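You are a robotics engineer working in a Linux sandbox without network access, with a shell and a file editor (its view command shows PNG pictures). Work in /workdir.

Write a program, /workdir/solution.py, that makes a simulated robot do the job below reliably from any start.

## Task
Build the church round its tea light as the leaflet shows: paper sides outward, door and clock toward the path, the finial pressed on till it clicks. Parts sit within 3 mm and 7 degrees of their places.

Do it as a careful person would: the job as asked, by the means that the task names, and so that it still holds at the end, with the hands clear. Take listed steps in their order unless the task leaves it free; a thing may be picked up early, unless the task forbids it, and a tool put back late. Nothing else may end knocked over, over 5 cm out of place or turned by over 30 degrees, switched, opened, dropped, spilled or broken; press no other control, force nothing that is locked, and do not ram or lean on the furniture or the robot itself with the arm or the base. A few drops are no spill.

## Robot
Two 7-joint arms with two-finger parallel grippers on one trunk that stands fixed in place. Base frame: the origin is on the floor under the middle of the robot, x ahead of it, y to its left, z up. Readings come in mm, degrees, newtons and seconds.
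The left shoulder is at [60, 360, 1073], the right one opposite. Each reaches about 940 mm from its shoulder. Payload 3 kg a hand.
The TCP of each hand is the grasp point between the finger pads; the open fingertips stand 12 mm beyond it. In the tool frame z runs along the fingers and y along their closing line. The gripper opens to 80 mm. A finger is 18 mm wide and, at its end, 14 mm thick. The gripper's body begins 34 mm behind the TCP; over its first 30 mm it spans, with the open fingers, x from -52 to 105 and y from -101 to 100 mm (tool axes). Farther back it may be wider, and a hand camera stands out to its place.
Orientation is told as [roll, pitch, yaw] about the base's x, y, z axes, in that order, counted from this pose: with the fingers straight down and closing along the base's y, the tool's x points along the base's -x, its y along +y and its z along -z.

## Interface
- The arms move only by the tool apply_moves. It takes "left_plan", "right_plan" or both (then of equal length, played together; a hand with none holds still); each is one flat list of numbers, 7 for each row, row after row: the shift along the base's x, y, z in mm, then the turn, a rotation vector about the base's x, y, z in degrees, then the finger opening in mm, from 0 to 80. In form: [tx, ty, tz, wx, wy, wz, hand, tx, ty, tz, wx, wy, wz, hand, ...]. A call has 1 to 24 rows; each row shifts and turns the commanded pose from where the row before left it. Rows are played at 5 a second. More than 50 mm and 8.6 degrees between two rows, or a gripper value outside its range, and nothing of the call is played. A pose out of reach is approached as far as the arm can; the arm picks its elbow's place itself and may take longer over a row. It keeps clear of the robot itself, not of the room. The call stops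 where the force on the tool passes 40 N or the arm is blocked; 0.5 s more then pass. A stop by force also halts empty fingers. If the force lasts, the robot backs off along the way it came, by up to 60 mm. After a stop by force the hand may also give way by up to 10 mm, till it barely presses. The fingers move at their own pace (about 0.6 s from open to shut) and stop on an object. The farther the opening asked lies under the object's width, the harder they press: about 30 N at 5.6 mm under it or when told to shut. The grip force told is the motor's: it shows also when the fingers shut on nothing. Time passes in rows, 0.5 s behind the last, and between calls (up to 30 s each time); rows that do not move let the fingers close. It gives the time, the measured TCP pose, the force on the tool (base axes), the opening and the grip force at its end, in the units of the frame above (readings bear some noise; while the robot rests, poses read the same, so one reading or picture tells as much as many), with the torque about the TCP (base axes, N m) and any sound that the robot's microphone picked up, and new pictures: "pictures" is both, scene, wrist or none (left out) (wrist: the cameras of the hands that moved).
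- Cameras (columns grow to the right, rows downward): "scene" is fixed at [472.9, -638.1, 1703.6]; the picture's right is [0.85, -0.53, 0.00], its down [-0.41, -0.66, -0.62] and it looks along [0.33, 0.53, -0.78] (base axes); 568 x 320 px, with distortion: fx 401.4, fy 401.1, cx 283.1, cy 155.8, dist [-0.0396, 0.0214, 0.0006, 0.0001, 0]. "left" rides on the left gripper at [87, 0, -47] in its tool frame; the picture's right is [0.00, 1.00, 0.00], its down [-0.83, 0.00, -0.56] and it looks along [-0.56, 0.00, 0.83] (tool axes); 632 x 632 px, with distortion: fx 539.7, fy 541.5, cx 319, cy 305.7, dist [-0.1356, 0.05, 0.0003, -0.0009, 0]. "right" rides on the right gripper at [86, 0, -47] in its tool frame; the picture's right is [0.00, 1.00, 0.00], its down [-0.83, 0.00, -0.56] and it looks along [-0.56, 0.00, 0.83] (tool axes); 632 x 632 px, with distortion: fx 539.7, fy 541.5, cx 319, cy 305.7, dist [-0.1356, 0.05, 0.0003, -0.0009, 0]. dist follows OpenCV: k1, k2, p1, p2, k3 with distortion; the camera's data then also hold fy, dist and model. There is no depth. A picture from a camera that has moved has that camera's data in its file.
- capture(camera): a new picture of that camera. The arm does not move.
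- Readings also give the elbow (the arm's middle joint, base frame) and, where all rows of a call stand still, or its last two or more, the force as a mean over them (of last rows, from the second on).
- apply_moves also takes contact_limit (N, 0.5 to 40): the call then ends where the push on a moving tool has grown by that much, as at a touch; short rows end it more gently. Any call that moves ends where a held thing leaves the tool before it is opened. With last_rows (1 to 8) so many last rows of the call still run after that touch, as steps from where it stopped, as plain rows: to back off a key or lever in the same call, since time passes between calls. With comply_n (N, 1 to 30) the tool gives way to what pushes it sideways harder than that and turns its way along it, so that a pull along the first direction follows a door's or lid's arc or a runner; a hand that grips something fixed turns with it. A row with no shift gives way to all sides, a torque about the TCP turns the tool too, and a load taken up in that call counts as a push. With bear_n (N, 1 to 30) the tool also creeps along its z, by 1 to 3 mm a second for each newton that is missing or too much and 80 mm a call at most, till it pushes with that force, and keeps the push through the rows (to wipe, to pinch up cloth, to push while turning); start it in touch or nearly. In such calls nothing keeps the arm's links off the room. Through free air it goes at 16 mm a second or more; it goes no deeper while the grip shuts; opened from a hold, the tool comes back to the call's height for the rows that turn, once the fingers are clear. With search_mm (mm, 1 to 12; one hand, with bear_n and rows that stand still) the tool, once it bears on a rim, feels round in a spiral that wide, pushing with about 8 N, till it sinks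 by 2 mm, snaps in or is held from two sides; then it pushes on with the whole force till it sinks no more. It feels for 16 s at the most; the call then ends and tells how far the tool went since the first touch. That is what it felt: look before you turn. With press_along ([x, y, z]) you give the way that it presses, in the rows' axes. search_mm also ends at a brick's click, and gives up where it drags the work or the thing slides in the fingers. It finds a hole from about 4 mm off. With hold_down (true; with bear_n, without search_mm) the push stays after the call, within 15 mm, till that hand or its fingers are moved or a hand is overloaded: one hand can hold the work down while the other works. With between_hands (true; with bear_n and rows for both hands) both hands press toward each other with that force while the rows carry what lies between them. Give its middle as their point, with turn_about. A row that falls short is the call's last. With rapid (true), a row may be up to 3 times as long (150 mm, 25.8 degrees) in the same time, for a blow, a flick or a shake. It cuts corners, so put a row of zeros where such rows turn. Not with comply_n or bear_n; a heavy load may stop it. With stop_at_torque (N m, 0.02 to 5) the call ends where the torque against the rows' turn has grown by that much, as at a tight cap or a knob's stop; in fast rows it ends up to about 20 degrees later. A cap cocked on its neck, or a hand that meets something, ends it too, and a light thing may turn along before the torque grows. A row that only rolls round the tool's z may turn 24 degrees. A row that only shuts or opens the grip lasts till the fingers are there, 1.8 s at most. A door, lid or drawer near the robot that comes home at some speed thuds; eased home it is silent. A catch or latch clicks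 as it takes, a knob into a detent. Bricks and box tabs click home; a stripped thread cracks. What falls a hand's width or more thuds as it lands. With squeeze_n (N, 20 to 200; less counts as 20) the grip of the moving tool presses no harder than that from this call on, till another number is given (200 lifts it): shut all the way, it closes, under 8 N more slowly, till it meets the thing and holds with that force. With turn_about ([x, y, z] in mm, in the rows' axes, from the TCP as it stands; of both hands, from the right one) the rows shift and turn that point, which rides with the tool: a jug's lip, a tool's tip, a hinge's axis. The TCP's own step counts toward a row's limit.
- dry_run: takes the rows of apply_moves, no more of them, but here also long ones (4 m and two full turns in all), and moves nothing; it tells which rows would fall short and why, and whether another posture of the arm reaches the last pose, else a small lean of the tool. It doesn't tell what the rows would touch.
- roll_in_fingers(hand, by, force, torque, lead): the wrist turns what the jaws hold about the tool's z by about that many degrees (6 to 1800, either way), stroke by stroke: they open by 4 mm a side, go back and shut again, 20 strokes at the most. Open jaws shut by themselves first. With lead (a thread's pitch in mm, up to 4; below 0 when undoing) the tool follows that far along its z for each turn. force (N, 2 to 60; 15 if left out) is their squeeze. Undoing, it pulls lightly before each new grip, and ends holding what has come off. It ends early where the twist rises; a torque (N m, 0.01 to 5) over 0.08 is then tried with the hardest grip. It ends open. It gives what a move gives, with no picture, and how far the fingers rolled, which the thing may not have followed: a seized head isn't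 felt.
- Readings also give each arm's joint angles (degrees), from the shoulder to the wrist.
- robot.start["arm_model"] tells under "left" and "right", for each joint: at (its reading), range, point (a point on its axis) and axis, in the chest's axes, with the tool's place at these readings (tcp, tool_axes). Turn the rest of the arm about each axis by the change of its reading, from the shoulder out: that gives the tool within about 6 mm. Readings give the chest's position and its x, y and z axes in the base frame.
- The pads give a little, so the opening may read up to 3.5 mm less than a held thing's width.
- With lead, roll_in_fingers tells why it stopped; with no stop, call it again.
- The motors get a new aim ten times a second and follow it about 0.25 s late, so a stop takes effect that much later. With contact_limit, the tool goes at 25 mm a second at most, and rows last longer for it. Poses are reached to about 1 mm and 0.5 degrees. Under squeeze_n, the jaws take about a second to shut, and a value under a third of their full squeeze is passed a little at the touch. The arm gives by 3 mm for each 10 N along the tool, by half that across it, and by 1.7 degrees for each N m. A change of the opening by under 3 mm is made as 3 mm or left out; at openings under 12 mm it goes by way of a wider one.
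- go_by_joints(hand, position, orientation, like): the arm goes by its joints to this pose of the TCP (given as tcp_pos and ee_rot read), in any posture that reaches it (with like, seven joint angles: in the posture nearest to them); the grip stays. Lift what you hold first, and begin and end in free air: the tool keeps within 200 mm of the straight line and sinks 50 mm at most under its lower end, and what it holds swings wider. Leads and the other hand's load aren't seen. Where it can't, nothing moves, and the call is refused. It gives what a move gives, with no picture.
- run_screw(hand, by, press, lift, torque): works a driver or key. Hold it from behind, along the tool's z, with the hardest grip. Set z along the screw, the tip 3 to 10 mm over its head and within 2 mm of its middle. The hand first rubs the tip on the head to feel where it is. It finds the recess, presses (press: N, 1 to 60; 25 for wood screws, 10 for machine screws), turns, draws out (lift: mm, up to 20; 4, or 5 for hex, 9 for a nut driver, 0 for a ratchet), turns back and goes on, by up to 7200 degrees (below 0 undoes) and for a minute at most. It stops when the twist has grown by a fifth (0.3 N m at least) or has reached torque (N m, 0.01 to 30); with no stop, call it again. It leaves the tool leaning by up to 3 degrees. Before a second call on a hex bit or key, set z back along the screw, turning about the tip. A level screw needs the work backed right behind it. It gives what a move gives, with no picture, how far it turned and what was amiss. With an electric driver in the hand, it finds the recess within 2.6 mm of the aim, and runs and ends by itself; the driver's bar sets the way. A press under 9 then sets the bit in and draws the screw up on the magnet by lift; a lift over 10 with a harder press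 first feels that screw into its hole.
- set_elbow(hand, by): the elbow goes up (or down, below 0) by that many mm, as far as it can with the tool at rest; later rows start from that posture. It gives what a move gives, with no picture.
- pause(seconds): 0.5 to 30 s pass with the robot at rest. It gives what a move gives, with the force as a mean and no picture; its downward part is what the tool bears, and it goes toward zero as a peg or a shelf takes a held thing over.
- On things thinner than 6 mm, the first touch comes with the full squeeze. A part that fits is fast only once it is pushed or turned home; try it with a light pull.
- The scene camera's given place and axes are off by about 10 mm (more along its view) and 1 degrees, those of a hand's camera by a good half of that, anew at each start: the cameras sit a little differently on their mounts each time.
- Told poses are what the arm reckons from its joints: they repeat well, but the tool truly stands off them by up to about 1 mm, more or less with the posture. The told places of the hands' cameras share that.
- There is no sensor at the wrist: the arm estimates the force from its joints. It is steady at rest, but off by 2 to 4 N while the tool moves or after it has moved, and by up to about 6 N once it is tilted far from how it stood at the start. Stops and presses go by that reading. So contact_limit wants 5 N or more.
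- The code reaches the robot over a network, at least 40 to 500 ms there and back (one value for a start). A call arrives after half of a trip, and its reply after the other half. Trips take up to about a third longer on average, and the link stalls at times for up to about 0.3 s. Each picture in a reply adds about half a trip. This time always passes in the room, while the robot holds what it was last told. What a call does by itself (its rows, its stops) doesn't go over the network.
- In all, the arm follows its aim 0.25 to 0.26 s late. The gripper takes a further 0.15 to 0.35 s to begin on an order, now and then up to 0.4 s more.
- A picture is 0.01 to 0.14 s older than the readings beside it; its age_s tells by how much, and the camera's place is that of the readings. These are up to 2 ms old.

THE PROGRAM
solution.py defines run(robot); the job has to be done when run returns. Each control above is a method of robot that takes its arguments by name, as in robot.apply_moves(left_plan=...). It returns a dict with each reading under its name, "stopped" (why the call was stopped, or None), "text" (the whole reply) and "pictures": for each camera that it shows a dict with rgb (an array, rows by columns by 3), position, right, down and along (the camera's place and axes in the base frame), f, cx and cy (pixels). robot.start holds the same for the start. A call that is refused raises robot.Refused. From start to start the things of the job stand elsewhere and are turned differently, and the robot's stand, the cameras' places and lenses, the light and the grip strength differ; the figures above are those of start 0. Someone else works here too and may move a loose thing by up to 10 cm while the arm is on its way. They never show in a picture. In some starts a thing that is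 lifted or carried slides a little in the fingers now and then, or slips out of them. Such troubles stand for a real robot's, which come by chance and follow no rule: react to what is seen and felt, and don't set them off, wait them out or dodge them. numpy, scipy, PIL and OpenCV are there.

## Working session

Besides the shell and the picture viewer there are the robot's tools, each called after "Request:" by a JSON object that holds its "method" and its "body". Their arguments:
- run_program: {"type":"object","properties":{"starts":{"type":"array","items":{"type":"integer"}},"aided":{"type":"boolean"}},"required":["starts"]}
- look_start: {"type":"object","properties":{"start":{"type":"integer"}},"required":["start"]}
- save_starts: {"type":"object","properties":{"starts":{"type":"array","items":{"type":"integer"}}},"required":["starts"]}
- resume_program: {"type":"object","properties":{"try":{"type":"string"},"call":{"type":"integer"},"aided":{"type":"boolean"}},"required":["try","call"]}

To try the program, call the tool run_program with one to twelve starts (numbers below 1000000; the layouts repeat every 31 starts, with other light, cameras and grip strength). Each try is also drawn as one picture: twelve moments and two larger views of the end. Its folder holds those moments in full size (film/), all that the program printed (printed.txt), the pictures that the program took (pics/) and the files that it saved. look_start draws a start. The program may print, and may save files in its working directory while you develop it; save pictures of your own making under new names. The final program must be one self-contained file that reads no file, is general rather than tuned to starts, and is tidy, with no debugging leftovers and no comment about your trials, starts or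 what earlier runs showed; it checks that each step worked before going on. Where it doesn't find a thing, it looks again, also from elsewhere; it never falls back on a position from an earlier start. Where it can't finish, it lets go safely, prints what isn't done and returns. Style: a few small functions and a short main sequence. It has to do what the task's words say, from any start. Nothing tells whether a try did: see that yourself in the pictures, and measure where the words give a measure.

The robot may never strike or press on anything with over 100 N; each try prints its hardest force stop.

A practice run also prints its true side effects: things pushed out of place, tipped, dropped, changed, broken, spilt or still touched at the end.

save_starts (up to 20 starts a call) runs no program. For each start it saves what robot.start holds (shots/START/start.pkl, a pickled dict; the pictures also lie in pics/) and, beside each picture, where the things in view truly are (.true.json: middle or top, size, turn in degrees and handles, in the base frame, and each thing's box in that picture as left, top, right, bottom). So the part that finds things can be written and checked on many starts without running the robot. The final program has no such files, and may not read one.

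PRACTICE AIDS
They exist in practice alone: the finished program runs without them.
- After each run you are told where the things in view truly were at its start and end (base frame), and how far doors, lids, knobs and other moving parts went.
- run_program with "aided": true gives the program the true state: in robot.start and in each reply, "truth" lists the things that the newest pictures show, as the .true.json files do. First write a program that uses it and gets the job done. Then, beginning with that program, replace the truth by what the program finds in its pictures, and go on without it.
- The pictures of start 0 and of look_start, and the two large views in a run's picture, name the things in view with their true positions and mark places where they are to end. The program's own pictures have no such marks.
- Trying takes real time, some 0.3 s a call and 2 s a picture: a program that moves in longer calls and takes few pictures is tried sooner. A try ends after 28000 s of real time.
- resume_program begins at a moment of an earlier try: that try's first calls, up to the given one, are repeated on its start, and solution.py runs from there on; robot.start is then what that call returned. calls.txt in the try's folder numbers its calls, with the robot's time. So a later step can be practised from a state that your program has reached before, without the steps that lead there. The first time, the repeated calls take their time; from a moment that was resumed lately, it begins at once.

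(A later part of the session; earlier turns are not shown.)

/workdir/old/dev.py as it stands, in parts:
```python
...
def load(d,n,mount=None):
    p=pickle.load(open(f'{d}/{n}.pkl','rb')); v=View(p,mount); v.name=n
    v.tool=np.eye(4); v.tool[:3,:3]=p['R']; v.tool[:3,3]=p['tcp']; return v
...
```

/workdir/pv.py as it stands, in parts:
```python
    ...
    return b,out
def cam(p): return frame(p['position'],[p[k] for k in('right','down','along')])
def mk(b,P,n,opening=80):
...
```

Request:
{"method": "run_program", "body": {"starts": [252,253,254,255,256,257,258,259,260,261]}}

```text
start 252: the program ran to its end; ended at 942 s after 556 calls; force stops 0; side effects: none; picture: runs/045_start252/film.png
truly, at the start (base frame, mm): church base middle [652.0, -32.0, 951.0], turned -90.0 degrees; battery tea light middle [582.0, -202.0, 928.0], turned -49.0 degrees; window wall middle [643.0, 187.0, 949.0], turned -108.0 degrees; window wall middle [683.0, 174.0, 949.0], turned -108.0 degrees; red door gable middle [723.0, 161.0, 975.0], turned -108.0 degrees; blue window gable middle [763.0, 149.0, 975.0], turned -108.0 degrees; church roof middle [718.0, -230.0, 955.0], turned -99.0 degrees; clock block middle [587.0, -302.0, 929.0], turned -80.0 degrees; belfry middle [662.0, -355.0, 934.0], turned -83.0 degrees; spire middle [880.0, -378.0, 941.0], turned -8.0 degrees; snowy tree middle [667.0, 355.0, 957.0], turned -79.0 degrees; snowy tree middle [891.0, 266.0, 957.0], turned -152.0 degrees; finial middle [726.0, -422.0, 919.0], turned 10.0 degrees; wall holder middle [703.0, 168.0, 919.0], turned -108.0 degrees; house ornament middle [552.0, 354.0, 919.0], turned -40.0 degrees; glitter tin middle [620.0, 422.0, 919.0], turned -45.0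 degrees
truly, at the end (base frame, mm): church base middle [652.0, -32.0, 951.0], turned -90.0 degrees; window wall middle [652.0, -80.0, 963.0], turned 0.0 degrees; red door gable middle [600.0, -32.0, 989.0], turned -90.0 degrees; church roof middle [652.0, -32.0, 1040.0], turned -90.0 degrees; clock block middle [627.0, -32.0, 1097.0], turned -90.0 degrees; belfry middle [627.0, -32.0, 1132.0], turned 90.0 degrees; spire middle [626.0, -32.0, 1179.0], turned 0.0 degrees; snowy tree middle [622.0, -130.0, 970.0], turned 162.0 degrees; snowy tree middle [622.0, 66.0, 970.0], turned 102.0 degrees; finial middle [626.0, -32.0, 1218.0], turned -53.0 degrees; red mailer front wall middle [325.0, 558.0, 911.0], turned to 0.0 degrees (shut 90.0, open 0.0); red mailer right front ear middle [410.0, 475.0, 911.0], turned to -0.0 degrees (shut 90.0, open 0.0); red mailer middle [387.0, 620.0, 911.0], turned -45.0 degrees; red mailer left front ear middle [242.0, 643.0, 911.0], turned to -0.0 degrees (shut 90.0, open 0.0); red mailer right outer wall middle [480.0, 526.0, 911.0], turned to -0.0 degrees (shut 90.0, open 0.0); red mailer right wall top middle [507.0, 500.0, 911.0], turned to 0.0 degrees (shut 90.0, open 0.0)
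truly, parts that move: red mailer front wall turns from 90 (shut) to 0 (open) degrees: 0 at the start, 0 to 0 on the way, 0 at the end; red mailer right front ear turns from 90 (shut) to 0 (open) degrees: -0 at the start, -0 to -0 on the way, -0 at the end; red mailer right inner wall turns from 90 (shut) to 0 (open) degrees: 0 at the start, 0 to 0 on the way, 0 at the end; red mailer right wall top turns from 90 (shut) to 0 (open) degrees: 0 at the start, 0 to 0 on the way, 0 at the end; red mailer left front ear turns from 90 (shut) to 0 (open) degrees: -0 at the start, -0 to -0 on the way, -0 at the end; red mailer right outer wall turns from 90 (shut) to 0 (open) degrees: -0 at the start, -0 to -0 on the way, -0 at the end

start 253: the program ran to its end; ended at 959 s after 528 calls; force stops 0; side effects: none; picture: runs/045_start253/film.png
truly, at the start (base frame, mm): church base middle [652.0, -32.0, 951.0], turned -90.0 degrees; battery tea light middle [561.0, -189.0, 928.0], turned 66.0 degrees; window wall middle [591.0, 180.0, 949.0], turned -83.0 degrees; window wall middle [633.0, 185.0, 949.0], turned -83.0 degrees; red door gable middle [675.0, 190.0, 975.0], turned -83.0 degrees; blue window gable middle [716.0, 195.0, 975.0], turned -83.0 degrees; church roof middle [780.0, -269.0, 955.0], turned 27.0 degrees; clock block middle [611.0, -252.0, 929.0], turned -55.0 degrees; belfry middle [664.0, -340.0, 934.0], turned 85.0 degrees; spire middle [870.0, -414.0, 941.0], turned 7.0 degrees; snowy tree middle [835.0, 271.0, 957.0], turned -42.0 degrees; snowy tree middle [754.0, 313.0, 957.0], turned 164.0 degrees; finial middle [728.0, -410.0, 919.0], turned 50.0 degrees; wall holder middle [654.0, 188.0, 919.0], turned -83.0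 degrees; house ornament middle [551.0, 354.0, 919.0], turned -40.0 degrees; leaflet middle [954.0, -9.0, 1043.0], turned -76.0 degrees
truly, at the end (base frame, mm): church base middle [652.0, -32.0, 951.0], turned -90.0 degrees; window wall middle [652.0, -80.0, 963.0], turned 0.0 degrees; red door gable middle [600.0, -31.0, 989.0], turned -90.0 degrees; church roof middle [652.0, -31.0, 1040.0], turned -90.0 degrees; clock block middle [628.0, -32.0, 1097.0], turned -90.0 degrees; belfry middle [628.0, -32.0, 1132.0], turned 0.0 degrees; spire middle [627.0, -32.0, 1179.0], turned -1.0 degrees; snowy tree middle [622.0, 67.0, 970.0], turned -149.0 degrees; snowy tree middle [622.0, -129.0, 970.0], turned -136.0 degrees; finial middle [627.0, -32.0, 1218.0], turned -141.0 degrees; red mailer front wall middle [325.0, 558.0, 911.0], turned to 0.0 degrees (shut 90.0, open 0.0); red mailer right front ear middle [409.0, 475.0, 911.0], turned to -0.0 degrees (shut 90.0, open 0.0); red mailer middle [387.0, 620.0, 911.0], turned -45.0 degrees; red mailer right outer wall middle [480.0, 527.0, 911.0], turned to -0.0 degrees (shut 90.0, open 0.0); red mailer right wall top middle [507.0, 500.0, 911.0], turned to 0.0 degrees (shut 90.0, open 0.0); red mailer back wall middle [449.0, 683.0, 911.0], turned to -0.0 degrees (shut 90.0, open 0.0)
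truly, parts that move: red mailer right outer wall turns from 90 (shut) to 0 (open) degrees: -0 at the start, -0 to -0 on the way, -0 at the end; red mailer right wall top turns from 90 (shut) to 0 (open) degrees: 0 at the start, 0 to 0 on the way, 0 at the end; red mailer right back ear turns from 90 (shut) to 0 (open) degrees: 0 at the start, 0 to 0 on the way, 0 at the end; red mailer back wall turns from 90 (shut) to 0 (open) degrees: -0 at the start, -0 to -0 on the way, -0 at the end; red mailer front wall turns from 90 (shut) to 0 (open) degrees: 0 at the start, 0 to 0 on the way, 0 at the end; red mailer right front ear turns from 90 (shut) to 0 (open) degrees: -0 at the start, -0 to -0 on the way, -0 at the end

start 254: the program ran to its end; ended at 1719 s after 757 calls; force stops 0; side effects: church roof on the floor; church clock on the floor; church belfry on the floor; picture: runs/045_start254/film.png
truly, at the start (base frame, mm): church base middle [652.0, -32.0, 951.0], turned -90.0 degrees; battery tea light middle [900.0, -294.0, 928.0], turned -149.0 degrees; window wall middle [646.0, 192.0, 949.0], turned -97.0 degrees; window wall middle [687.0, 187.0, 949.0], turned -97.0 degrees; red door gable middle [729.0, 181.0, 975.0], turned -97.0 degrees; blue window gable middle [770.0, 176.0, 975.0], turned -97.0 degrees; church roof middle [716.0, -270.0, 955.0], turned -126.0 degrees; clock block middle [587.0, -275.0, 929.0], turned -82.0 degrees; belfry middle [578.0, -357.0, 934.0], turned -90.0 degrees; spire middle [651.0, -375.0, 941.0], turned -78.0 degrees; snowy tree middle [854.0, 235.0, 957.0], turned -166.0 degrees; snowy tree middle [788.0, 298.0, 957.0], turned 53.0 degrees; finial middle [802.0, -426.0, 919.0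], turned 68.0 degrees; house ornament middle [551.0, 354.0, 919.0], turned -40.0 degrees; wall holder middle [708.0, 184.0, 919.0], turned -97.0 degrees; glitter tin middle [620.0, 422.0, 919.0], turned -45.0 degrees
truly, at the end (base frame, mm): church base middle [652.0, -32.0, 951.0], turned -90.0 degrees; window wall middle [652.0, -80.0, 963.0], turned 0.0 degrees; window wall middle [652.0, 17.0, 963.0], turned -180.0 degrees; red door gable middle [600.0, -32.0, 989.0], turned -90.0 degrees; blue window gable middle [704.0, -31.0, 989.0], turned 90.0 degrees; church roof middle [447.0, -465.0, 36.0], turned 46.0 degrees; clock block middle [489.0, 369.0, 19.0], turned 50.0 degrees; spire middle [651.0, -375.0, 941.0], turned -78.0 degrees; snowy tree middle [854.0, 235.0, 957.0], turned -166.0 degrees; snowy tree middle [788.0, 298.0, 957.0], turned 53.0 degrees; finial middle [802.0, -426.0, 919.0], turned 68.0 degrees; red mailer front wall middle [325.0, 558.0, 911.0], turned to 0.0 degrees (shut 90.0, open 0.0); red mailer right front ear middle [409.0, 475.0, 911.0], turned to -0.0 degrees (shut 90.0, open 0.0); red mailer middle [387.0, 620.0, 911.0], turned -45.0 degrees; red mailer right outer wall middle [480.0, 527.0, 911.0], turned to -0.0 degrees (shut 90.0, open 0.0); red mailer right wall top middle [507.0, 500.0, 911.0], turned to 0.0 degrees (shut 90.0, open 0.0)
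truly, parts that move: red mailer right inner wall turns from 90 (shut) to 0 (open) degrees: 0 at the start, 0 to 0 on the way, 0 at the end; red mailer front wall turns from 90 (shut) to 0 (open) degrees: 0 at the start, 0 to 0 on the way, 0 at the end; red mailer right front ear turns from 90 (shut) to 0 (open) degrees: -0 at the start, -0 to -0 on the way, -0 at the end; red mailer right outer wall turns from 90 (shut) to 0 (open) degrees: -0 at the start, -0 to -0 on the way, -0 at the end; red mailer right wall top turns from 90 (shut) to 0 (open) degrees: 0 at the start, 0 to 0 on the way, 0 at the end
Not done: roof, clock block, belfry, spire, finial, first tree, second tree (roof: the roof is nowhere to be seen).

start 255: the program ran to its end; ended at 884 s after 583 calls; force stops 0; side effects: none; picture: runs/045_start255/film.png
truly, at the start (base frame, mm): church base middle [652.0, -32.0, 951.0], turned -90.0 degrees; battery tea light middle [587.0, -204.0, 928.0], turned -45.0 degrees; window wall middle [618.0, 196.0, 949.0], turned -75.0 degrees; window wall middle [659.0, 207.0, 949.0], turned -75.0 degrees; red door gable middle [699.0, 218.0, 975.0], turned -75.0 degrees; blue window gable middle [740.0, 229.0, 975.0], turned -75.0 degrees; church roof middle [705.0, -244.0, 955.0], turned -90.0 degrees; clock block middle [584.0, -307.0, 929.0], turned 31.0 degrees; belfry middle [874.0, -322.0, 934.0], turned 111.0 degrees; spire middle [673.0, -394.0, 941.0], turned -67.0 degrees; snowy tree middle [868.0, 304.0, 957.0], turned 39.0 degrees; snowy tree middle [790.0, 379.0, 957.0], turned 80.0 degrees; finial middle [752.0, -452.0, 919.0], turned -148.0 degrees; wall holder middle [679.0, 212.0, 919.0], turned -75.0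 degrees; house ornament middle [552.0, 354.0, 919.0], turned -40.0 degrees
truly, at the end (base frame, mm): church base middle [652.0, -32.0, 951.0], turned -90.0 degrees; window wall middle [651.0, -80.0, 963.0], turned 1.0 degrees; red door gable middle [600.0, -32.0, 989.0], turned -90.0 degrees; church roof middle [652.0, -32.0, 1040.0], turned -89.0 degrees; clock block middle [627.0, -32.0, 1097.0], turned -90.0 degrees; belfry middle [627.0, -33.0, 1132.0], turned -90.0 degrees; spire middle [628.0, -33.0, 1179.0], turned 1.0 degrees; snowy tree middle [621.0, 66.0, 970.0], turned -65.0 degrees; snowy tree middle [622.0, -130.0, 970.0], turned 139.0 degrees; finial middle [628.0, -33.0, 1218.0], turned -145.0 degrees; red mailer front wall middle [325.0, 558.0, 911.0], turned to 0.0 degrees (shut 90.0, open 0.0); red mailer right front ear middle [410.0, 475.0, 911.0], turned to -0.0 degrees (shut 90.0, open 0.0); red mailer middle [387.0, 620.0, 911.0], turned -45.0 degrees; red mailer right outer wall middle [480.0, 526.0, 911.0], turned to -0.0 degrees (shut 90.0, open 0.0); red mailer right wall top middle [507.0, 500.0, 911.0], turned to 0.0 degrees (shut 90.0, open 0.0); red mailer back wall middle [449.0, 682.0, 911.0], turned to -0.0 degrees (shut 90.0, open 0.0)
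truly, parts that move: red mailer front wall turns from 90 (shut) to 0 (open) degrees: 0 at the start, 0 to 0 on the way, 0 at the end; red mailer right front ear turns from 90 (shut) to 0 (open) degrees: -0 at the start, -0 to -0 on the way, -0 at the end; red mailer right lid wing turns from 90 (shut) to 0 (open) degrees: 0 at the start, 0 to 0 on the way, 0 at the end; red mailer right outer wall turns from 90 (shut) to 0 (open) degrees: -0 at the start, -0 to -0 on the way, -0 at the end; red mailer right wall top turns from 90 (shut) to 0 (open) degrees: 0 at the start, 0 to 0 on the way, 0 at the end; red mailer back wall turns from 90 (shut) to 0 (open) degrees: -0 at the start, -0 to -0 on the way, -0 at the end

start 256: the program ran to its end; ended at 1082 s after 664 calls; force stops 0; side effects: none; picture: runs/045_start256/film.png
truly, at the start (base frame, mm): church base middle [723.0, -32.0, 951.0], turned -90.0 degrees; battery tea light middle [648.0, -208.0, 928.0], turned -50.0 degrees; window wall middle [748.0, 192.0, 949.0], turned -79.0 degrees; window wall middle [789.0, 200.0, 949.0], turned -79.0 degrees; red door gable middle [830.0, 208.0, 975.0], turned -79.0 degrees; blue window gable middle [871.0, 216.0, 975.0], turned -79.0 degrees; church roof middle [772.0, -256.0, 955.0], turned -90.0 degrees; clock block middle [657.0, -316.0, 929.0], turned 38.0 degrees; belfry middle [788.0, -418.0, 934.0], turned -118.0 degrees; spire middle [702.0, -391.0, 941.0], turned 47.0 degrees; snowy tree middle [639.0, 262.0, 957.0], turned -145.0 degrees; snowy tree middle [880.0, 412.0, 957.0], turned 119.0 degrees; finial middle [793.0, -495.0, 919.0], turned -60.0 degrees; wall holder middle [809.0, 204.0, 919.0], turned -79.0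 degrees; house ornament middle [622.0, 354.0, 919.0], turned -40.0 degrees; glitter tin middle [691.0, 422.0, 919.0], turned -45.0 degrees
truly, at the end (base frame, mm): church base middle [722.0, -31.0, 951.0], turned -90.0 degrees; window wall middle [722.0, -79.0, 963.0], turned 0.0 degrees; window wall middle [722.0, 17.0, 963.0], turned -180.0 degrees; red door gable middle [670.0, -31.0, 989.0], turned -90.0 degrees; church roof middle [723.0, -31.0, 1040.0], turned -90.0 degrees; clock block middle [698.0, -31.0, 1097.0], turned -90.0 degrees; belfry middle [698.0, -31.0, 1132.0], turned 179.0 degrees; spire middle [698.0, -31.0, 1179.0], turned -91.0 degrees; snowy tree middle [692.0, -129.0, 970.0], turned -89.0 degrees; snowy tree middle [692.0, 66.0, 970.0], turned 13.0 degrees; finial middle [698.0, -31.0, 1218.0], turned -68.0 degrees
truly, parts that move: red mailer right front ear turns from 90 (shut) to 0 (open) degrees: -0 at the start, -0 to -0 on the way, -0 at the end; red mailer front wall turns from 90 (shut) to 0 (open) degrees: 0 at the start, 0 to 0 on the way, 0 at the end; red mailer left front ear turns from 90 (shut) to 0 (open) degrees: -0 at the start, -0 to -0 on the way, -0 at the end; red mailer right outer wall turns from 90 (shut) to 0 (open) degrees: -0 at the start, -0 to -0 on the way, -0 at the end

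start 257: the program ran to its end; ended at 1149 s after 617 calls; force stops 0; side effects: none; picture: runs/045_start257/film.png
truly, at the start (base frame, mm): church base middle [711.0, -87.0, 951.0], turned -90.0 degrees; battery tea light middle [673.0, -432.0, 928.0], turned -32.0 degrees; window wall middle [633.0, 210.0, 949.0], turned -114.0 degrees; window wall middle [671.0, 193.0, 949.0], turned -114.0 degrees; red door gable middle [709.0, 176.0, 975.0], turned -114.0 degrees; blue window gable middle [748.0, 159.0, 975.0], turned -114.0 degrees; church roof middle [839.0, -320.0, 955.0], turned -48.0 degrees; clock block middle [909.0, -440.0, 929.0], turned -26.0 degrees; belfry middle [647.0, -284.0, 934.0], turned 14.0 degrees; spire middle [698.0, -360.0, 941.0], turned 5.0 degrees; snowy tree middle [854.0, 195.0, 957.0], turned -40.0 degrees; snowy tree middle [820.0, 298.0, 957.0], turned 29.0 degrees; finial middle [592.0, -307.0, 919.0], turned 137.0 degrees; wall holder middle [690.0, 184.0, 919.0], turned -114.0 degrees; house ornament middle [587.0, 318.0, 919.0], turned -40.0 degrees; glitter tin middle [655.0, 387.0, 919.0], turned -45.0 degrees
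truly, at the end (base frame, mm): church base middle [711.0, -87.0, 951.0], turned -90.0 degrees; window wall middle [711.0, -135.0, 963.0], turned 0.0 degrees; window wall middle [710.0, -39.0, 963.0], turned -180.0 degrees; red door gable middle [659.0, -87.0, 989.0], turned -90.0 degrees; church roof middle [711.0, -87.0, 1040.0], turned -90.0 degrees; clock block middle [687.0, -87.0, 1097.0], turned -90.0 degrees; belfry middle [687.0, -87.0, 1132.0], turned 180.0 degrees; spire middle [687.0, -87.0, 1179.0], turned 180.0 degrees; snowy tree middle [681.0, 11.0, 970.0], turned -130.0 degrees; snowy tree middle [682.0, -185.0, 970.0], turned 54.0 degrees; finial middle [687.0, -87.0, 1218.0], turned -35.0 degrees
truly, parts that move: red mailer right inner wall turns from 90 (shut) to 0 (open) degrees: 0 at the start, 0 to 0 on the way, 0 at the end; red mailer right front ear turns from 90 (shut) to 0 (open) degrees: -0 at the start, -0 to -0 on the way, -0 at the end; red mailer front wall turns from 90 (shut) to 0 (open) degrees: 0 at the start, 0 to 0 on the way, 0 at the end; red mailer left front ear turns from 90 (shut) to 0 (open) degrees: -0 at the start, -0 to -0 on the way, -0 at the end; red mailer right outer wall turns from 90 (shut) to 0 (open) degrees: -0 at the start, -0 to -0 on the way, -0 at the end

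start 258: the program ran to its end; ended at 1042 s after 656 calls; force stops 0; side effects: none; picture: runs/045_start258/film.png
truly, at the start (base frame, mm): church base middle [652.0, -32.0, 951.0], turned -90.0 degrees; battery tea light middle [568.0, -200.0, 928.0], turned -75.0 degrees; window wall middle [677.0, 170.0, 949.0], turned -64.0 degrees; window wall middle [715.0, 188.0, 949.0], turned -64.0 degrees; red door gable middle [753.0, 207.0, 975.0], turned -64.0 degrees; blue window gable middle [790.0, 225.0, 975.0], turned -64.0 degrees; church roof middle [742.0, -223.0, 955.0], turned -73.0 degrees; clock block middle [843.0, -433.0, 929.0], turned -59.0 degrees; belfry middle [639.0, -315.0, 934.0], turned -156.0 degrees; spire middle [862.0, -349.0, 941.0], turned -43.0 degrees; snowy tree middle [639.0, 302.0, 957.0], turned 86.0 degrees; snowy tree middle [789.0, 388.0, 957.0], turned -77.0 degrees; finial middle [572.0, -288.0, 919.0], turned -101.0 degrees; wall holder middle [734.0, 197.0, 919.0], turned -64.0 degrees; house ornament middle [552.0, 354.0, 919.0], turned -40.0 degrees; glitter tin middle [620.0, 422.0, 919.0], turned -45.0 degrees
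truly, at the end (base frame, mm): church base middle [652.0, -32.0, 951.0], turned -90.0 degrees; window wall middle [652.0, -80.0, 963.0], turned 0.0 degrees; red door gable middle [600.0, -32.0, 989.0], turned -90.0 degrees; church roof middle [652.0, -32.0, 1040.0], turned -90.0 degrees; clock block middle [627.0, -32.0, 1097.0], turned -90.0 degrees; belfry middle [627.0, -31.0, 1132.0], turned 90.0 degrees; spire middle [627.0, -31.0, 1179.0], turned -1.0 degrees; snowy tree middle [622.0, -130.0, 970.0], turned -15.0 degrees; snowy tree middle [622.0, 66.0, 970.0], turned -179.0 degrees; finial middle [627.0, -31.0, 1218.0], turned -30.0 degrees; red mailer front wall middle [325.0, 558.0, 911.0], turned to 0.0 degrees (shut 90.0, open 0.0); red mailer right front ear middle [410.0, 475.0, 911.0], turned to -0.0 degrees (shut 90.0, open 0.0); red mailer middle [387.0, 620.0, 911.0], turned -45.0 degrees; red mailer left front ear middle [242.0, 643.0, 911.0], turned to -0.0 degrees (shut 90.0, open 0.0); red mailer right outer wall middle [480.0, 526.0, 911.0], turned to -0.0 degrees (shut 90.0, open 0.0); red mailer left outer wall middle [293.0, 714.0, 911.0], turned to -0.0 degrees (shut 90.0, open 0.0)
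truly, parts that move: red mailer front wall turns from 90 (shut) to 0 (open) degrees: 0 at the start, 0 to 0 on the way, 0 at the end; red mailer right inner wall turns from 90 (shut) to 0 (open) degrees: 0 at the start, 0 to 0 on the way, 0 at the end; red mailer right front ear turns from 90 (shut) to 0 (open) degrees: -0 at the start, -0 to -0 on the way, -0 at the end; red mailer left front ear turns from 90 (shut) to 0 (open) degrees: -0 at the start, -0 to -0 on the way, -0 at the end; red mailer right outer wall turns from 90 (shut) to 0 (open) degrees: -0 at the start, -0 to -0 on the way, -0 at the end; red mailer left outer wall turns from 90 (shut) to 0 (open) degrees: -0 at the start, -0 to -0 on the way, -0 at the end

start 259: the program ran to its end; ended at 969 s after 545 calls; force stops 0; side effects: none; picture: runs/045_start259/film.png
truly, at the start (base frame, mm): church base middle [652.0, -32.0, 951.0], turned -90.0 degrees; battery tea light middle [858.0, -337.0, 928.0], turned -164.0 degrees; window wall middle [625.0, 217.0, 949.0], turned -117.0 degrees; window wall middle [662.0, 198.0, 949.0], turned -117.0 degrees; red door gable middle [700.0, 179.0, 975.0], turned -117.0 degrees; blue window gable middle [737.0, 159.0, 975.0], turned -117.0 degrees; church roof middle [737.0, -256.0, 955.0], turned -106.0 degrees; clock block middle [559.0, -187.0, 929.0], turned -171.0 degrees; belfry middle [575.0, -287.0, 934.0], turned -86.0 degrees; spire middle [667.0, -383.0, 941.0], turned -75.0 degrees; snowy tree middle [795.0, 242.0, 957.0], turned 136.0 degrees; snowy tree middle [877.0, 299.0, 957.0], turned -36.0 degrees; finial middle [831.0, -410.0, 919.0], turned -31.0 degrees; wall holder middle [681.0, 188.0, 919.0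], turned -117.0 degrees; house ornament middle [552.0, 354.0, 919.0], turned -40.0 degrees
truly, at the end (base frame, mm): church base middle [652.0, -32.0, 951.0], turned -90.0 degrees; window wall middle [652.0, -80.0, 963.0], turned 0.0 degrees; red door gable middle [599.0, -32.0, 989.0], turned -90.0 degrees; church roof middle [652.0, -32.0, 1040.0], turned -90.0 degrees; clock block middle [627.0, -32.0, 1097.0], turned -90.0 degrees; belfry middle [627.0, -32.0, 1132.0], turned -90.0 degrees; spire middle [626.0, -32.0, 1179.0], turned 90.0 degrees; snowy tree middle [622.0, -130.0, 970.0], turned -164.0 degrees; snowy tree middle [622.0, 66.0, 970.0], turned -142.0 degrees; finial middle [626.0, -32.0, 1218.0], turned -44.0 degrees; red mailer front wall middle [325.0, 558.0, 911.0], turned to 0.0 degrees (shut 90.0, open 0.0); red mailer right front ear middle [410.0, 475.0, 911.0], turned to -0.0 degrees (shut 90.0, open 0.0); red mailer middle [387.0, 620.0, 911.0], turned -45.0 degrees; red mailer right outer wall middle [480.0, 526.0, 911.0], turned to -0.0 degrees (shut 90.0, open 0.0); red mailer right wall top middle [507.0, 500.0, 911.0], turned to 0.0 degrees (shut 90.0, open 0.0); red mailer back wall middle [449.0, 682.0, 911.0], turned to -0.0 degrees (shut 90.0, open 0.0)
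truly, parts that move: red mailer right inner wall turns from 90 (shut) to 0 (open) degrees: 0 at the start, 0 to 0 on the way, 0 at the end; red mailer right front ear turns from 90 (shut) to 0 (open) degrees: -0 at the start, -0 to -0 on the way, -0 at the end; red mailer front wall turns from 90 (shut) to 0 (open) degrees: 0 at the start, 0 to 0 on the way, 0 at the end; red mailer right wall top turns from 90 (shut) to 0 (open) degrees: 0 at the start, 0 to 0 on the way, 0 at the end; red mailer right outer wall turns from 90 (shut) to 0 (open) degrees: -0 at the start, -0 to -0 on the way, -0 at the end; red mailer back wall turns from 90 (shut) to 0 (open) degrees: -0 at the start, -0 to -0 on the way, -0 at the end

start 260: the program ran to its end; ended at 1810 s after 620 calls; force stops 0; side effects: none; picture: runs/045_start260/film.png
truly, at the start (base frame, mm): church base middle [652.0, -32.0, 951.0], turned -90.0 degrees; battery tea light middle [836.0, -348.0, 928.0], turned -127.0 degrees; window wall middle [618.0, 184.0, 949.0], turned -83.0 degrees; window wall middle [659.0, 189.0, 949.0], turned -83.0 degrees; red door gable middle [701.0, 194.0, 975.0], turned -83.0 degrees; blue window gable middle [743.0, 199.0, 975.0], turned -83.0 degrees; church roof middle [757.0, -226.0, 955.0], turned -76.0 degrees; clock block middle [608.0, -292.0, 929.0], turned -79.0 degrees; belfry middle [765.0, -455.0, 934.0], turned 13.0 degrees; spire middle [555.0, -206.0, 941.0], turned -157.0 degrees; snowy tree middle [812.0, 301.0, 957.0], turned -31.0 degrees; snowy tree middle [748.0, 364.0, 957.0], turned 126.0 degrees; finial middle [687.0, -424.0, 919.0], turned -41.0 degrees; wall holder middle [680.0, 191.0, 919.0], turned -83.0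 degrees; house ornament middle [552.0, 354.0, 919.0], turned -40.0 degrees; glitter tin middle [620.0, 422.0, 919.0], turned -45.0 degrees
truly, at the end (base frame, mm): church base middle [652.0, -32.0, 951.0], turned -90.0 degrees; battery tea light middle [652.0, -32.0, 941.0], turned -83.0 degrees; window wall middle [652.0, -80.0, 963.0], turned 0.0 degrees; window wall middle [652.0, 16.0, 963.0], turned -180.0 degrees; red door gable middle [586.0, 263.0, 926.0], turned -147.0 degrees; blue window gable middle [704.0, -32.0, 989.0], turned 90.0 degrees; church roof middle [757.0, -226.0, 955.0], turned -76.0 degrees; clock block middle [608.0, -292.0, 929.0], turned -79.0 degrees; belfry middle [765.0, -455.0, 934.0], turned 13.0 degrees; spire middle [555.0, -206.0, 941.0], turned -157.0 degrees; snowy tree middle [812.0, 301.0, 957.0], turned -31.0 degrees; snowy tree middle [748.0, 364.0, 957.0], turned 126.0 degrees; finial middle [687.0, -424.0, 919.0], turned -41.0 degrees; red mailer right inner wall middle [533.0, 474.0, 911.0], turned to 0.0 degrees (shut 90.0, open 0.0)
truly, parts that move: red mailer right inner wall turns from 90 (shut) to 0 (open) degrees: 0 at the start, 0 to 0 on the way, 0 at the end; red mailer front wall turns from 90 (shut) to 0 (open) degrees: 0 at the start, 0 to 0 on the way, 0 at the end; red mailer right front ear turns from 90 (shut) to 0 (open) degrees: -0 at the start, -0 to -0 on the way, -0 at the end; red mailer right wall top turns from 90 (shut) to 0 (open) degrees: 0 at the start, 0 to 0 on the way, 0 at the end; red mailer right outer wall turns from 90 (shut) to 0 (open) degrees: -0 at the start, -0 to -0 on the way, -0 at the end
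Not done: red door gable, roof, clock block, belfry, spire, finial, first tree, second tree (red door gable: the fingers did not close on it).

start 261: the program ran to its end; ended at 940 s after 623 calls; force stops 0; side effects: none; picture: runs/045_start261/film.png
truly, at the start (base frame, mm): church base middle [652.0, -32.0, 951.0], turned -90.0 degrees; battery tea light middle [561.0, -220.0, 928.0], turned -128.0 degrees; window wall middle [632.0, 207.0, 949.0], turned -104.0 degrees; window wall middle [673.0, 197.0, 949.0], turned -104.0 degrees; red door gable middle [714.0, 187.0, 975.0], turned -104.0 degrees; blue window gable middle [755.0, 177.0, 975.0], turned -104.0 degrees; church roof middle [738.0, -245.0, 955.0], turned -67.0 degrees; clock block middle [850.0, -368.0, 929.0], turned -137.0 degrees; belfry middle [608.0, -326.0, 934.0], turned 135.0 degrees; spire middle [678.0, -399.0, 941.0], turned -55.0 degrees; snowy tree middle [658.0, 355.0, 957.0], turned 162.0 degrees; snowy tree middle [848.0, 230.0, 957.0], turned 119.0 degrees; finial middle [760.0, -417.0, 919.0], turned 30.0 degrees; wall holder middle [694.0, 192.0, 919.0], turned -104.0 degrees; house ornament middle [552.0, 354.0, 919.0], turned -40.0 degrees; glitter tin middle [620.0, 422.0, 919.0], turned -45.0 degrees
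truly, at the end (base frame, mm): church base middle [652.0, -32.0, 951.0], turned -90.0 degrees; window wall middle [652.0, -80.0, 963.0], turned 0.0 degrees; red door gable middle [600.0, -32.0, 989.0], turned -90.0 degrees; church roof middle [652.0, -32.0, 1040.0], turned -90.0 degrees; clock block middle [627.0, -32.0, 1097.0], turned -90.0 degrees; belfry middle [627.0, -33.0, 1132.0], turned -90.0 degrees; snowy tree middle [622.0, -130.0, 970.0], turned 45.0 degrees; snowy tree middle [616.0, 48.0, 970.0], turned 58.0 degrees; finial middle [626.0, -33.0, 1218.0], turned -55.0 degrees; red mailer right inner wall middle [533.0, 474.0, 911.0], turned to 0.0 degrees (shut 90.0, open 0.0)
truly, parts that move: red mailer right inner wall turns from 90 (shut) to 0 (open) degrees: 0 at the start, 0 to 0 on the way, 0 at the end; red mailer front wall turns from 90 (shut) to 0 (open) degrees: 0 at the start, 0 to 0 on the way, 0 at the end; red mailer right front ear turns from 90 (shut) to 0 (open) degrees: -0 at the start, -0 to -0 on the way, -0 at the end; red mailer right outer wall turns from 90 (shut) to 0 (open) degrees: -0 at the start, -0 to -0 on the way, -0 at the end; red mailer right wall top turns from 90 (shut) to 0 (open) degrees: 0 at the start, 0 to 0 on the way, 0 at the end
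```

View /workdir/runs/045_start254/film.png

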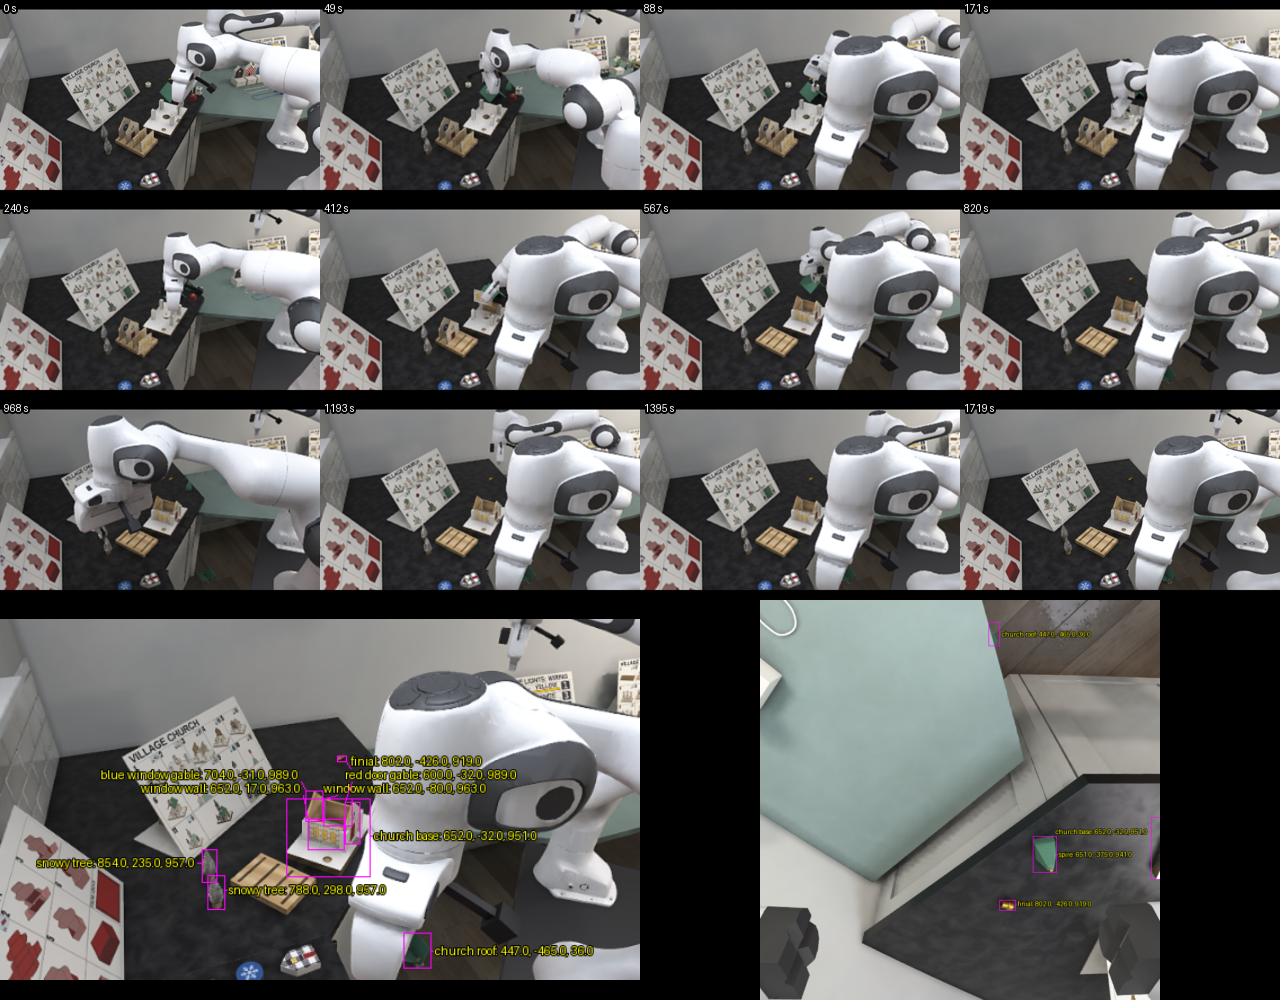

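```bash
cd /workdir && ls runs/045_start254 runs/045_start254/pics | head -120 && head -5 runs/045_start254/calls.txt | cut -c1-400 && cat rp.py nv.py mv.py sm.py x_log.py
```

```text
runs/045_start254:
calls.txt
film
film.png
pics
printed.txt
solution.py

runs/045_start254/pics:
000_left.json
000_left.png
000_right.json
000_right.png
000_scene.json
000_scene.png
007_right.json
007_right.png
010_right.json
010_right.png
018_left.json
018_left.png
020_left.json
020_left.png
030_left.json
030_left.png
035_left.json
035_left.png
040_left.json
040_left.png
043_left.json
043_left.png
054_right.json
054_right.png
056_right.json
056_right.png
060_right.json
060_right.png
064_right.json
064_right.png
076_right.json
076_right.png
093_right.json
093_right.png
114_right.json
114_right.png
122_right.json
122_right.png
133_left.json
133_left.png
149_left.json
149_left.png
155_left.json
155_left.png
159_left.json
159_left.png
164_left.json
164_left.png
171_left.json
171_left.png
181_left.json
181_left.png
197_left.json
197_left.png
214_left.json
214_left.png
225_right.json
225_right.png
238_right.json
238_right.png
255_right.json
255_right.png
264_left.json
264_left.png
278_left.json
278_left.png
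294_left.json
294_left.png
298_left.json
298_left.png
310_left.json
310_left.png
326_left.json
326_left.png
335_right.json
335_right.png
350_right.json
350_right.png
355_right.json
355_right.png
361_right.json
361_right.png
367_right.json
367_right.png
370_right.json
370_right.png
377_right.json
377_right.png
385_left.json
385_left.png
390_left.json
390_left.png
396_right.json
396_right.png
403_right.json
403_right.png
408_right.json
408_right.png
413_right.json
413_right.png
420_right.json
420_right.png
424_right.json
424_right.png
429_right.json
429_right.png
436_right.json
436_right.png
440_right.json
440_right.png
445_right.json
1 1.4 s apply_moves
2 2.9 s apply_moves
3 5.3 s go_by_joints
4 7.3 s go_by_joints
5 8.2 s go_by_joints
# replay a logged run offline from its tape
from dev import *
class Tape:
    class Refused(Exception): pass
    def __init__(s,d):
        s.f=open(f'/workdir/runs/{d}/tape.pkl','rb');s.start=pickle.load(s.f);s.n=0
    def __getattr__(s,k):
        def call(**a):
            kk,r=pickle.load(s.f);assert kk==k,(kk,k,s.n)
            if r is None: raise s.Refused()
            s.n+=1;return r
        return call
import sys,glob,cv2,numpy as np
d=sys.argv[1];size=int(sys.argv[2]);ims=[]
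for n in sys.argv[3:]:
    f=sorted(glob.glob(f'runs/{d}/n{int(n):02d}_*')+glob.glob(f'runs/{d}/n{int(n):03d}_*'))[0];im=cv2.resize(cv2.imread(f),(size,size),interpolation=cv2.INTER_AREA)
    cv2.putText(im,f.split('/')[-1][:-4],(5,size-8),0,.6,(0,255,255),2);ims.append(im)
c=2 if len(ims) in(2,4) else min(3,len(ims))
while len(ims)%c: ims.append(ims[0]*0)
cv2.imwrite('my/a.png',np.vstack([np.hstack(ims[i:i+c]) for i in range(0,len(ims),c)]))
import glob,cv2,sys,numpy as np
ims=[];size=int(sys.argv[2])
for a in sys.argv[3:]:
    s,n=a.split(':');f=glob.glob(f'runs/{sys.argv[1]}_start{s}/n{int(n):03d}_*')[0];im=cv2.resize(cv2.imread(f),(size,size),interpolation=cv2.INTER_AREA)
    cv2.putText(im,f'{s} '+f.split('/')[-1][:-4],(5,size-10),0,.5,(0,255,255),2);ims.append(im)
while len(ims)%3: ims.append(ims[0]*0)
cv2.imwrite('my/a.png',np.vstack([np.hstack(ims[i:i+3]) for i in range(0,len(ims),3)]))
import sys,glob,re
# short summary of logs: only the unusual lines
for d in sorted(glob.glob(f'/workdir/runs/{sys.argv[1]}*')):
    if len(sys.argv)>2 and d.split('start')[-1] not in sys.argv[2:]: continue
    out=d.split('/')[-1]+':';cur='';said=None;rum=0
    for l in open(d+'/log.txt'):
        l=re.sub(r' +',' ',l.rstrip()).replace('[ ','[').replace(' ]',']').replace(' window','')
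        w=l.split()
        if not w: continue
        if w[0].isdigit() and w[1] in('closer','rummage'): w=w[1:]
        if w[0]=='plan':
            cur=' '.join(w[1:-5])+'@'+w[-5]+w[-4]+w[-2][:-2]+' via'*(w[-1]=='True')
            if w[-1]=='True' or said and said.split('@')[0]==cur.split('@')[0]: out+=(' >'+cur.split('@')[1] if said and said.split('@')[0]==cur.split('@')[0] else f'\n  {cur}');said=cur
            continue
        odd=w[0] in('TROUBLE','replan','SLID','OFF','MOVED','REACH','CRASH','Not','rim','refused','seek','File','gone','closer','rummage','push','INJECT') or 'Error' in l
        if w[0]=='cpu': out+=' cpu'+w[1]
        if w[0]=='HEARD' and 'snap' in l: out+=' snap'
        if odd:
            if said!=cur: out+='\n  '+cur;said=cur
            if w[0]=='TROUBLE': l='!'+re.sub(r'^TROUBLE [a-z ]*','',l).replace('it slipped out of the fingers','slip')
            if w[0]=='MOVED': l=re.sub(r'\[.*?\] ','',l,count=1).replace('MOVED','M').replace('.','').replace(' call ','@')
            if w[0]=='rummage': l='r'+w[1][1:]
            if w[0]=='closer': l=f'c{l.split()[0]}:{w[1][1:]} t{float(w[2]):.0f} '+re.sub(r'\.\d*','',' '.join(w[3:]))
            out+='|'+l.strip()[:100 if w[0]!='Not' else 200].replace('tilt ','t')
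    print('\n'.join(x[:640] for x in out.split('\n')))
import sys,pickle,time,traceback
sys.stdout=open('log.txt','w',buffering=1)
np.set_printoptions(precision=1,suppress=True,linewidth=200)
LIMIT=[time.process_time()+520];NOTES=[];KEPT=[];LAST={}
def keep(when,arm,view,bench,thing=None):
    thing=thing or arm.load
    KEPT.append(dict(when=when,name=thing.name,n=len(NOTES),pic=dict(rgb=view.rgb,f=view.focal[0],fy=view.focal[1],cx=view.centre[0],cy=view.centre[1],dist=view.dist),vtool=view.tool,mount=view.mount.copy(),
        tool=arm.tool,hold=arm.hold,opening=arm.opening,arm=arm.name,truth=LAST.get('truth'),things=[(t.name,None if t.T is None else t.T.copy()) for t in bench.things]))
    if when in('hover','shown'):
        T=arm.tool@arm.hold;sh=arm.load.shape;m=carry(T,sh.middle)
        c=[t for t in LAST.get('truth',[]) if 'size' in t and abs(t['size'][2]-np.ptp(sh.corners[:,2]))<1.5]
        if c:
            t=min(c,key=lambda t:np.linalg.norm(t['centre']-m))
            if abs(t['centre']-m).max()>2.2 or abs(t['tilt']-lean(T))>1.6: print('  SLID',np.round(t['centre']-m,1),'tilt',t['tilt'],round(lean(T)))
    if when=='placed':
        sh=thing.shape;m=carry(thing.T,sh.middle);c=[t for t in LAST.get('truth',[]) if 'size' in t and abs(t['size'][2]-np.ptp(sh.corners[:,2]))<1.5]
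        if c:
            t=min(c,key=lambda t:np.linalg.norm(t['centre']-m))
            if abs(t['centre']-m).max()>2.5 or t['tilt']>2: print('  OFF',np.round(t['centre']-m,1),'tilt',t['tilt'])
class Logged:
    def __init__(s,r): s.r=r;s.start=r.start;s.Refused=r.Refused;s.f=open('moves.txt','w',buffering=1);s.n=0;s.seen={};s.t=open('tape.pkl','wb');pickle.dump(dict(r.start),s.t)
    def __getattr__(s,k):
        def call(**a):
            if time.process_time()>LIMIT[0]: raise RuntimeError('cpu limit')
            try: r=getattr(s.r,k)(**a)
            except s.Refused: pickle.dump((k,None),s.t);raise
            pickle.dump((k,dict(r)),s.t);s.t.flush();s.n+=1;h=a.get('hand') or a.get('camera') or ('left' if 'left_plan' in a else 'right');LAST['n']=s.n
            print(s.n,k[:5],h,r.get('t'),r.get(h+'_tcp_pos'),r.get(h+'_ee_rot'),r.get(h+'_joint angles'),r.get(h+'_opening'),r.get(h+'_contact_force'),r.get('heard',''),(r['stopped'] or '')[:90],file=s.f)
            if r.get('heard'): print('  HEARD',r['heard'],s.n)
            if 'out of reach' in r['text']: print('  REACH',s.n)
            if r.get('pictures') and r.get('truth'):
                LAST['truth']=r['truth']
                print('   truth',[(t['name'],t['centre'],t['yaw'],t['tilt']) for t in r['truth'] if 'size' in t and 'tilt' in t],file=s.f)
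                for t in r['truth']:
                    if 'size' not in t or 'centre' not in t or t['name'] in('window wall','snowy tree','leaflet'): continue
                    c=np.array(t['centre']);o=s.seen.get(t['name']);inhand=any(np.linalg.norm(c-r[g+'_tcp_pos'])<70 and r[g+'_grip_force']>8 for g in('left','right'))
                    if o is not None and not inhand and np.linalg.norm(o-c)>7: print('  MOVED',t['name'],o,c,'tilt',t.get('tilt'),'call',s.n)
                    s.seen[t['name']]=None if inhand else c
            return r
        return call
def fmt(b): return b if isinstance(b,(str,bool)) else np.round(b,1) if np.ndim(b) else round(float(b),2)
def note(kind,name,views=(),shape=None,T=None,others=(),**k):
    if kind=='CRASH':
        if not k['why'].startswith('Trouble'): print('CRASH',traceback.format_exc()[-700:])
    elif kind in('plan','replan','TROUBLE','push'): print(kind,name,LAST.get('n'),*[fmt(b) for b in k.values()])
    elif kind not in('base','cal','tips','seek','identify','painted') or (k.get('share',1)<.6 and kind!='base'): print(' ',len(NOTES) if views else '',kind,*[fmt(b) for b in k.values()],name if kind=='seek' else '')
    for v in views if T is not None else ():
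        px=v.edges(shape,T,others)[1]
        im=cv2.resize(np.ascontiguousarray(v.rgb[:,:,::-1]),None,fx=1.5,fy=1.5,interpolation=cv2.INTER_CUBIC)
        for p in px: cv2.circle(im,tuple(np.round(((p+.5)*1.5-.5)*16).astype(int)),14,(255,0,255),-1,cv2.LINE_AA,4)
        cv2.imwrite(f'n{len(NOTES):03d}_{kind}_{name.replace(" ","_")}.jpg',im[::-1,::-1]);NOTES.append(0)
plain_run=run
def run(robot):
    t0=time.process_time()
    try: plain_run(Logged(robot))
    except Exception: print('CRASH',traceback.format_exc()[-700:])
    print('cpu',round(time.process_time()-t0))
    pickle.dump(KEPT,open('kept.pkl','wb'))

plain_plan=plan_carry;CASES=[]
def plan_carry(bench,thing):
    if thing.T is not None and lean(thing.T)>8 and thing.shape is not FINIAL or thing.misses:
        CASES.append(dict(name=thing.name,things=[(t.name,None if t.T is None else t.T.copy()) for t in bench.things],places=bench.places));pickle.dump(CASES,open('cases.pkl','wb'))
    return plain_plan(bench,thing)
```

```bash
cd /workdir && cat > pm.py <<'EOF'
# montage of a run's own pictures: pm.py RUN_startN SIZE n...
import sys,glob,cv2,numpy as np,json
d=sys.argv[1];size=int(sys.argv[2]);ims=[]
for n in sys.argv[3:]:
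    f=sorted(glob.glob(f'runs/{d}/pics/{int(n):03d}_*.png'))[0];im=cv2.resize(cv2.imread(f)[::-1,::-1].copy(),(size,size),interpolation=cv2.INTER_AREA)
    j=json.load(open(f[:-4]+'.json'))
    cv2.putText(im,f.split('/')[-1][:-4]+' '+str([int(x) for x in j['position']]),(5,size-8),0,.5,(0,255,255),2);ims.append(im)
c=2 if len(ims) in(2,4) else min(3,len(ims))
while len(ims)%c: ims.append(ims[0]*0)
cv2.imwrite('my/a.png',np.vstack([np.hstack(ims[i:i+c]) for i in range(0,len(ims),c)]))
EOF
sed -n 330,362p runs/045_start254/calls.txt | tr '\n' ';'; python3 pm.py 045_start254 420 335 350 355 361 367 370; ls runs/045_start254/film; ls runs/045_start260/pics | grep png | tr '\n' ' '; echo; ls runs/045_start261/pics | grep png | tail -22| tr '\n' ' '
```

```text
330 633.6 s go_by_joints;331 635.5 s go_by_joints;332 636.3 s go_by_joints;333 637.4 s apply_moves;334 654.7 s go_by_joints;335 656.6 s go_by_joints;336 659.2 s apply_moves;337 662.3 s go_by_joints;338 665.0 s go_by_joints;339 666.6 s go_by_joints;340 667.6 s apply_moves;341 669.0 s apply_moves;342 671.3 s go_by_joints;343 673.1 s go_by_joints;344 674.9 s go_by_joints;345 676.0 s apply_moves;346 678.8 s go_by_joints;347 680.9 s go_by_joints;348 681.9 s apply_moves;349 685.0 s go_by_joints;350 687.0 s go_by_joints;351 688.8 s apply_moves;352 702.0 s apply_moves;353 704.5 s go_by_joints;354 706.4 s go_by_joints;355 708.4 s go_by_joints;356 709.2 s go_by_joints;357 710.3 s apply_moves;358 711.7 s apply_moves;359 713.9 s go_by_joints;360 715.7 s go_by_joints;361 716.6 s go_by_joints;362 717.6 s apply_moves;00_0s.png
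01_49s.png
02_88s.png
03_171s.png
04_240s.png
05_412s.png
06_567s.png
07_820s.png
08_968s.png
09_1193s.png
10_1395s.png
11_1719s.png
000_left.png 000_right.png 000_scene.png 007_right.png 010_right.png 018_left.png 020_left.png 030_left.png 035_left.png 040_left.png 043_left.png 054_right.png 056_right.png 060_right.png 064_right.png 074_right.png 087_right.png 105_right.png 113_right.png 117_right.png 125_left.png 142_left.png 163_left.png 172_left.png 185_left.png 205_left.png 212_left.png 226_left.png 247_left.png 254_left.png 267_left.png 273_left.png 277_left.png 283_left.png 289_left.png 306_left.png 312_left.png 317_left.png 323_left.png 329_left.png 353_left.png 357_left.png 361_left.png 367_left.png 373_left.png 379_left.png 393_left.png 399_left.png 404_left.png 410_left.png 415_left.png 420_left.png 435_left.png 439_left.png 442_left.png 448_left.png 453_left.png 458_left.png 473_left.png 478_left.png 482_left.png 487_left.png 492_left.png 496_left.png 501_left.png 506_left.png 512_left.png 516_left.png 521_left.png 527_left.png 532_left.png 536_left.png 542_left.png 547_left.png 551_left.png 557_left.png 562_left.png 567_left.png 573_left.png 577_left.png 581_left.png 586_left.png 590_left.png 597_right.png 601_left.png 605_left.png 610_left.png 616_left.png 622_left.png 627_left.png 641_left.png 646_left.png 650_left.png 655_left.png 661_left.png 665_left.png 673_left.png 
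422_right.png 431_right.png 442_right.png 465_right.png 473_left.png 479_left.png 491_left.png 508_left.png 523_left.png 544_right.png 550_left.png 566_left.png 573_left.png 579_left.png 592_left.png 608_left.png 625_left.png 640_right.png 647_left.png 663_left.png 668_left.png 672_left.png 
```

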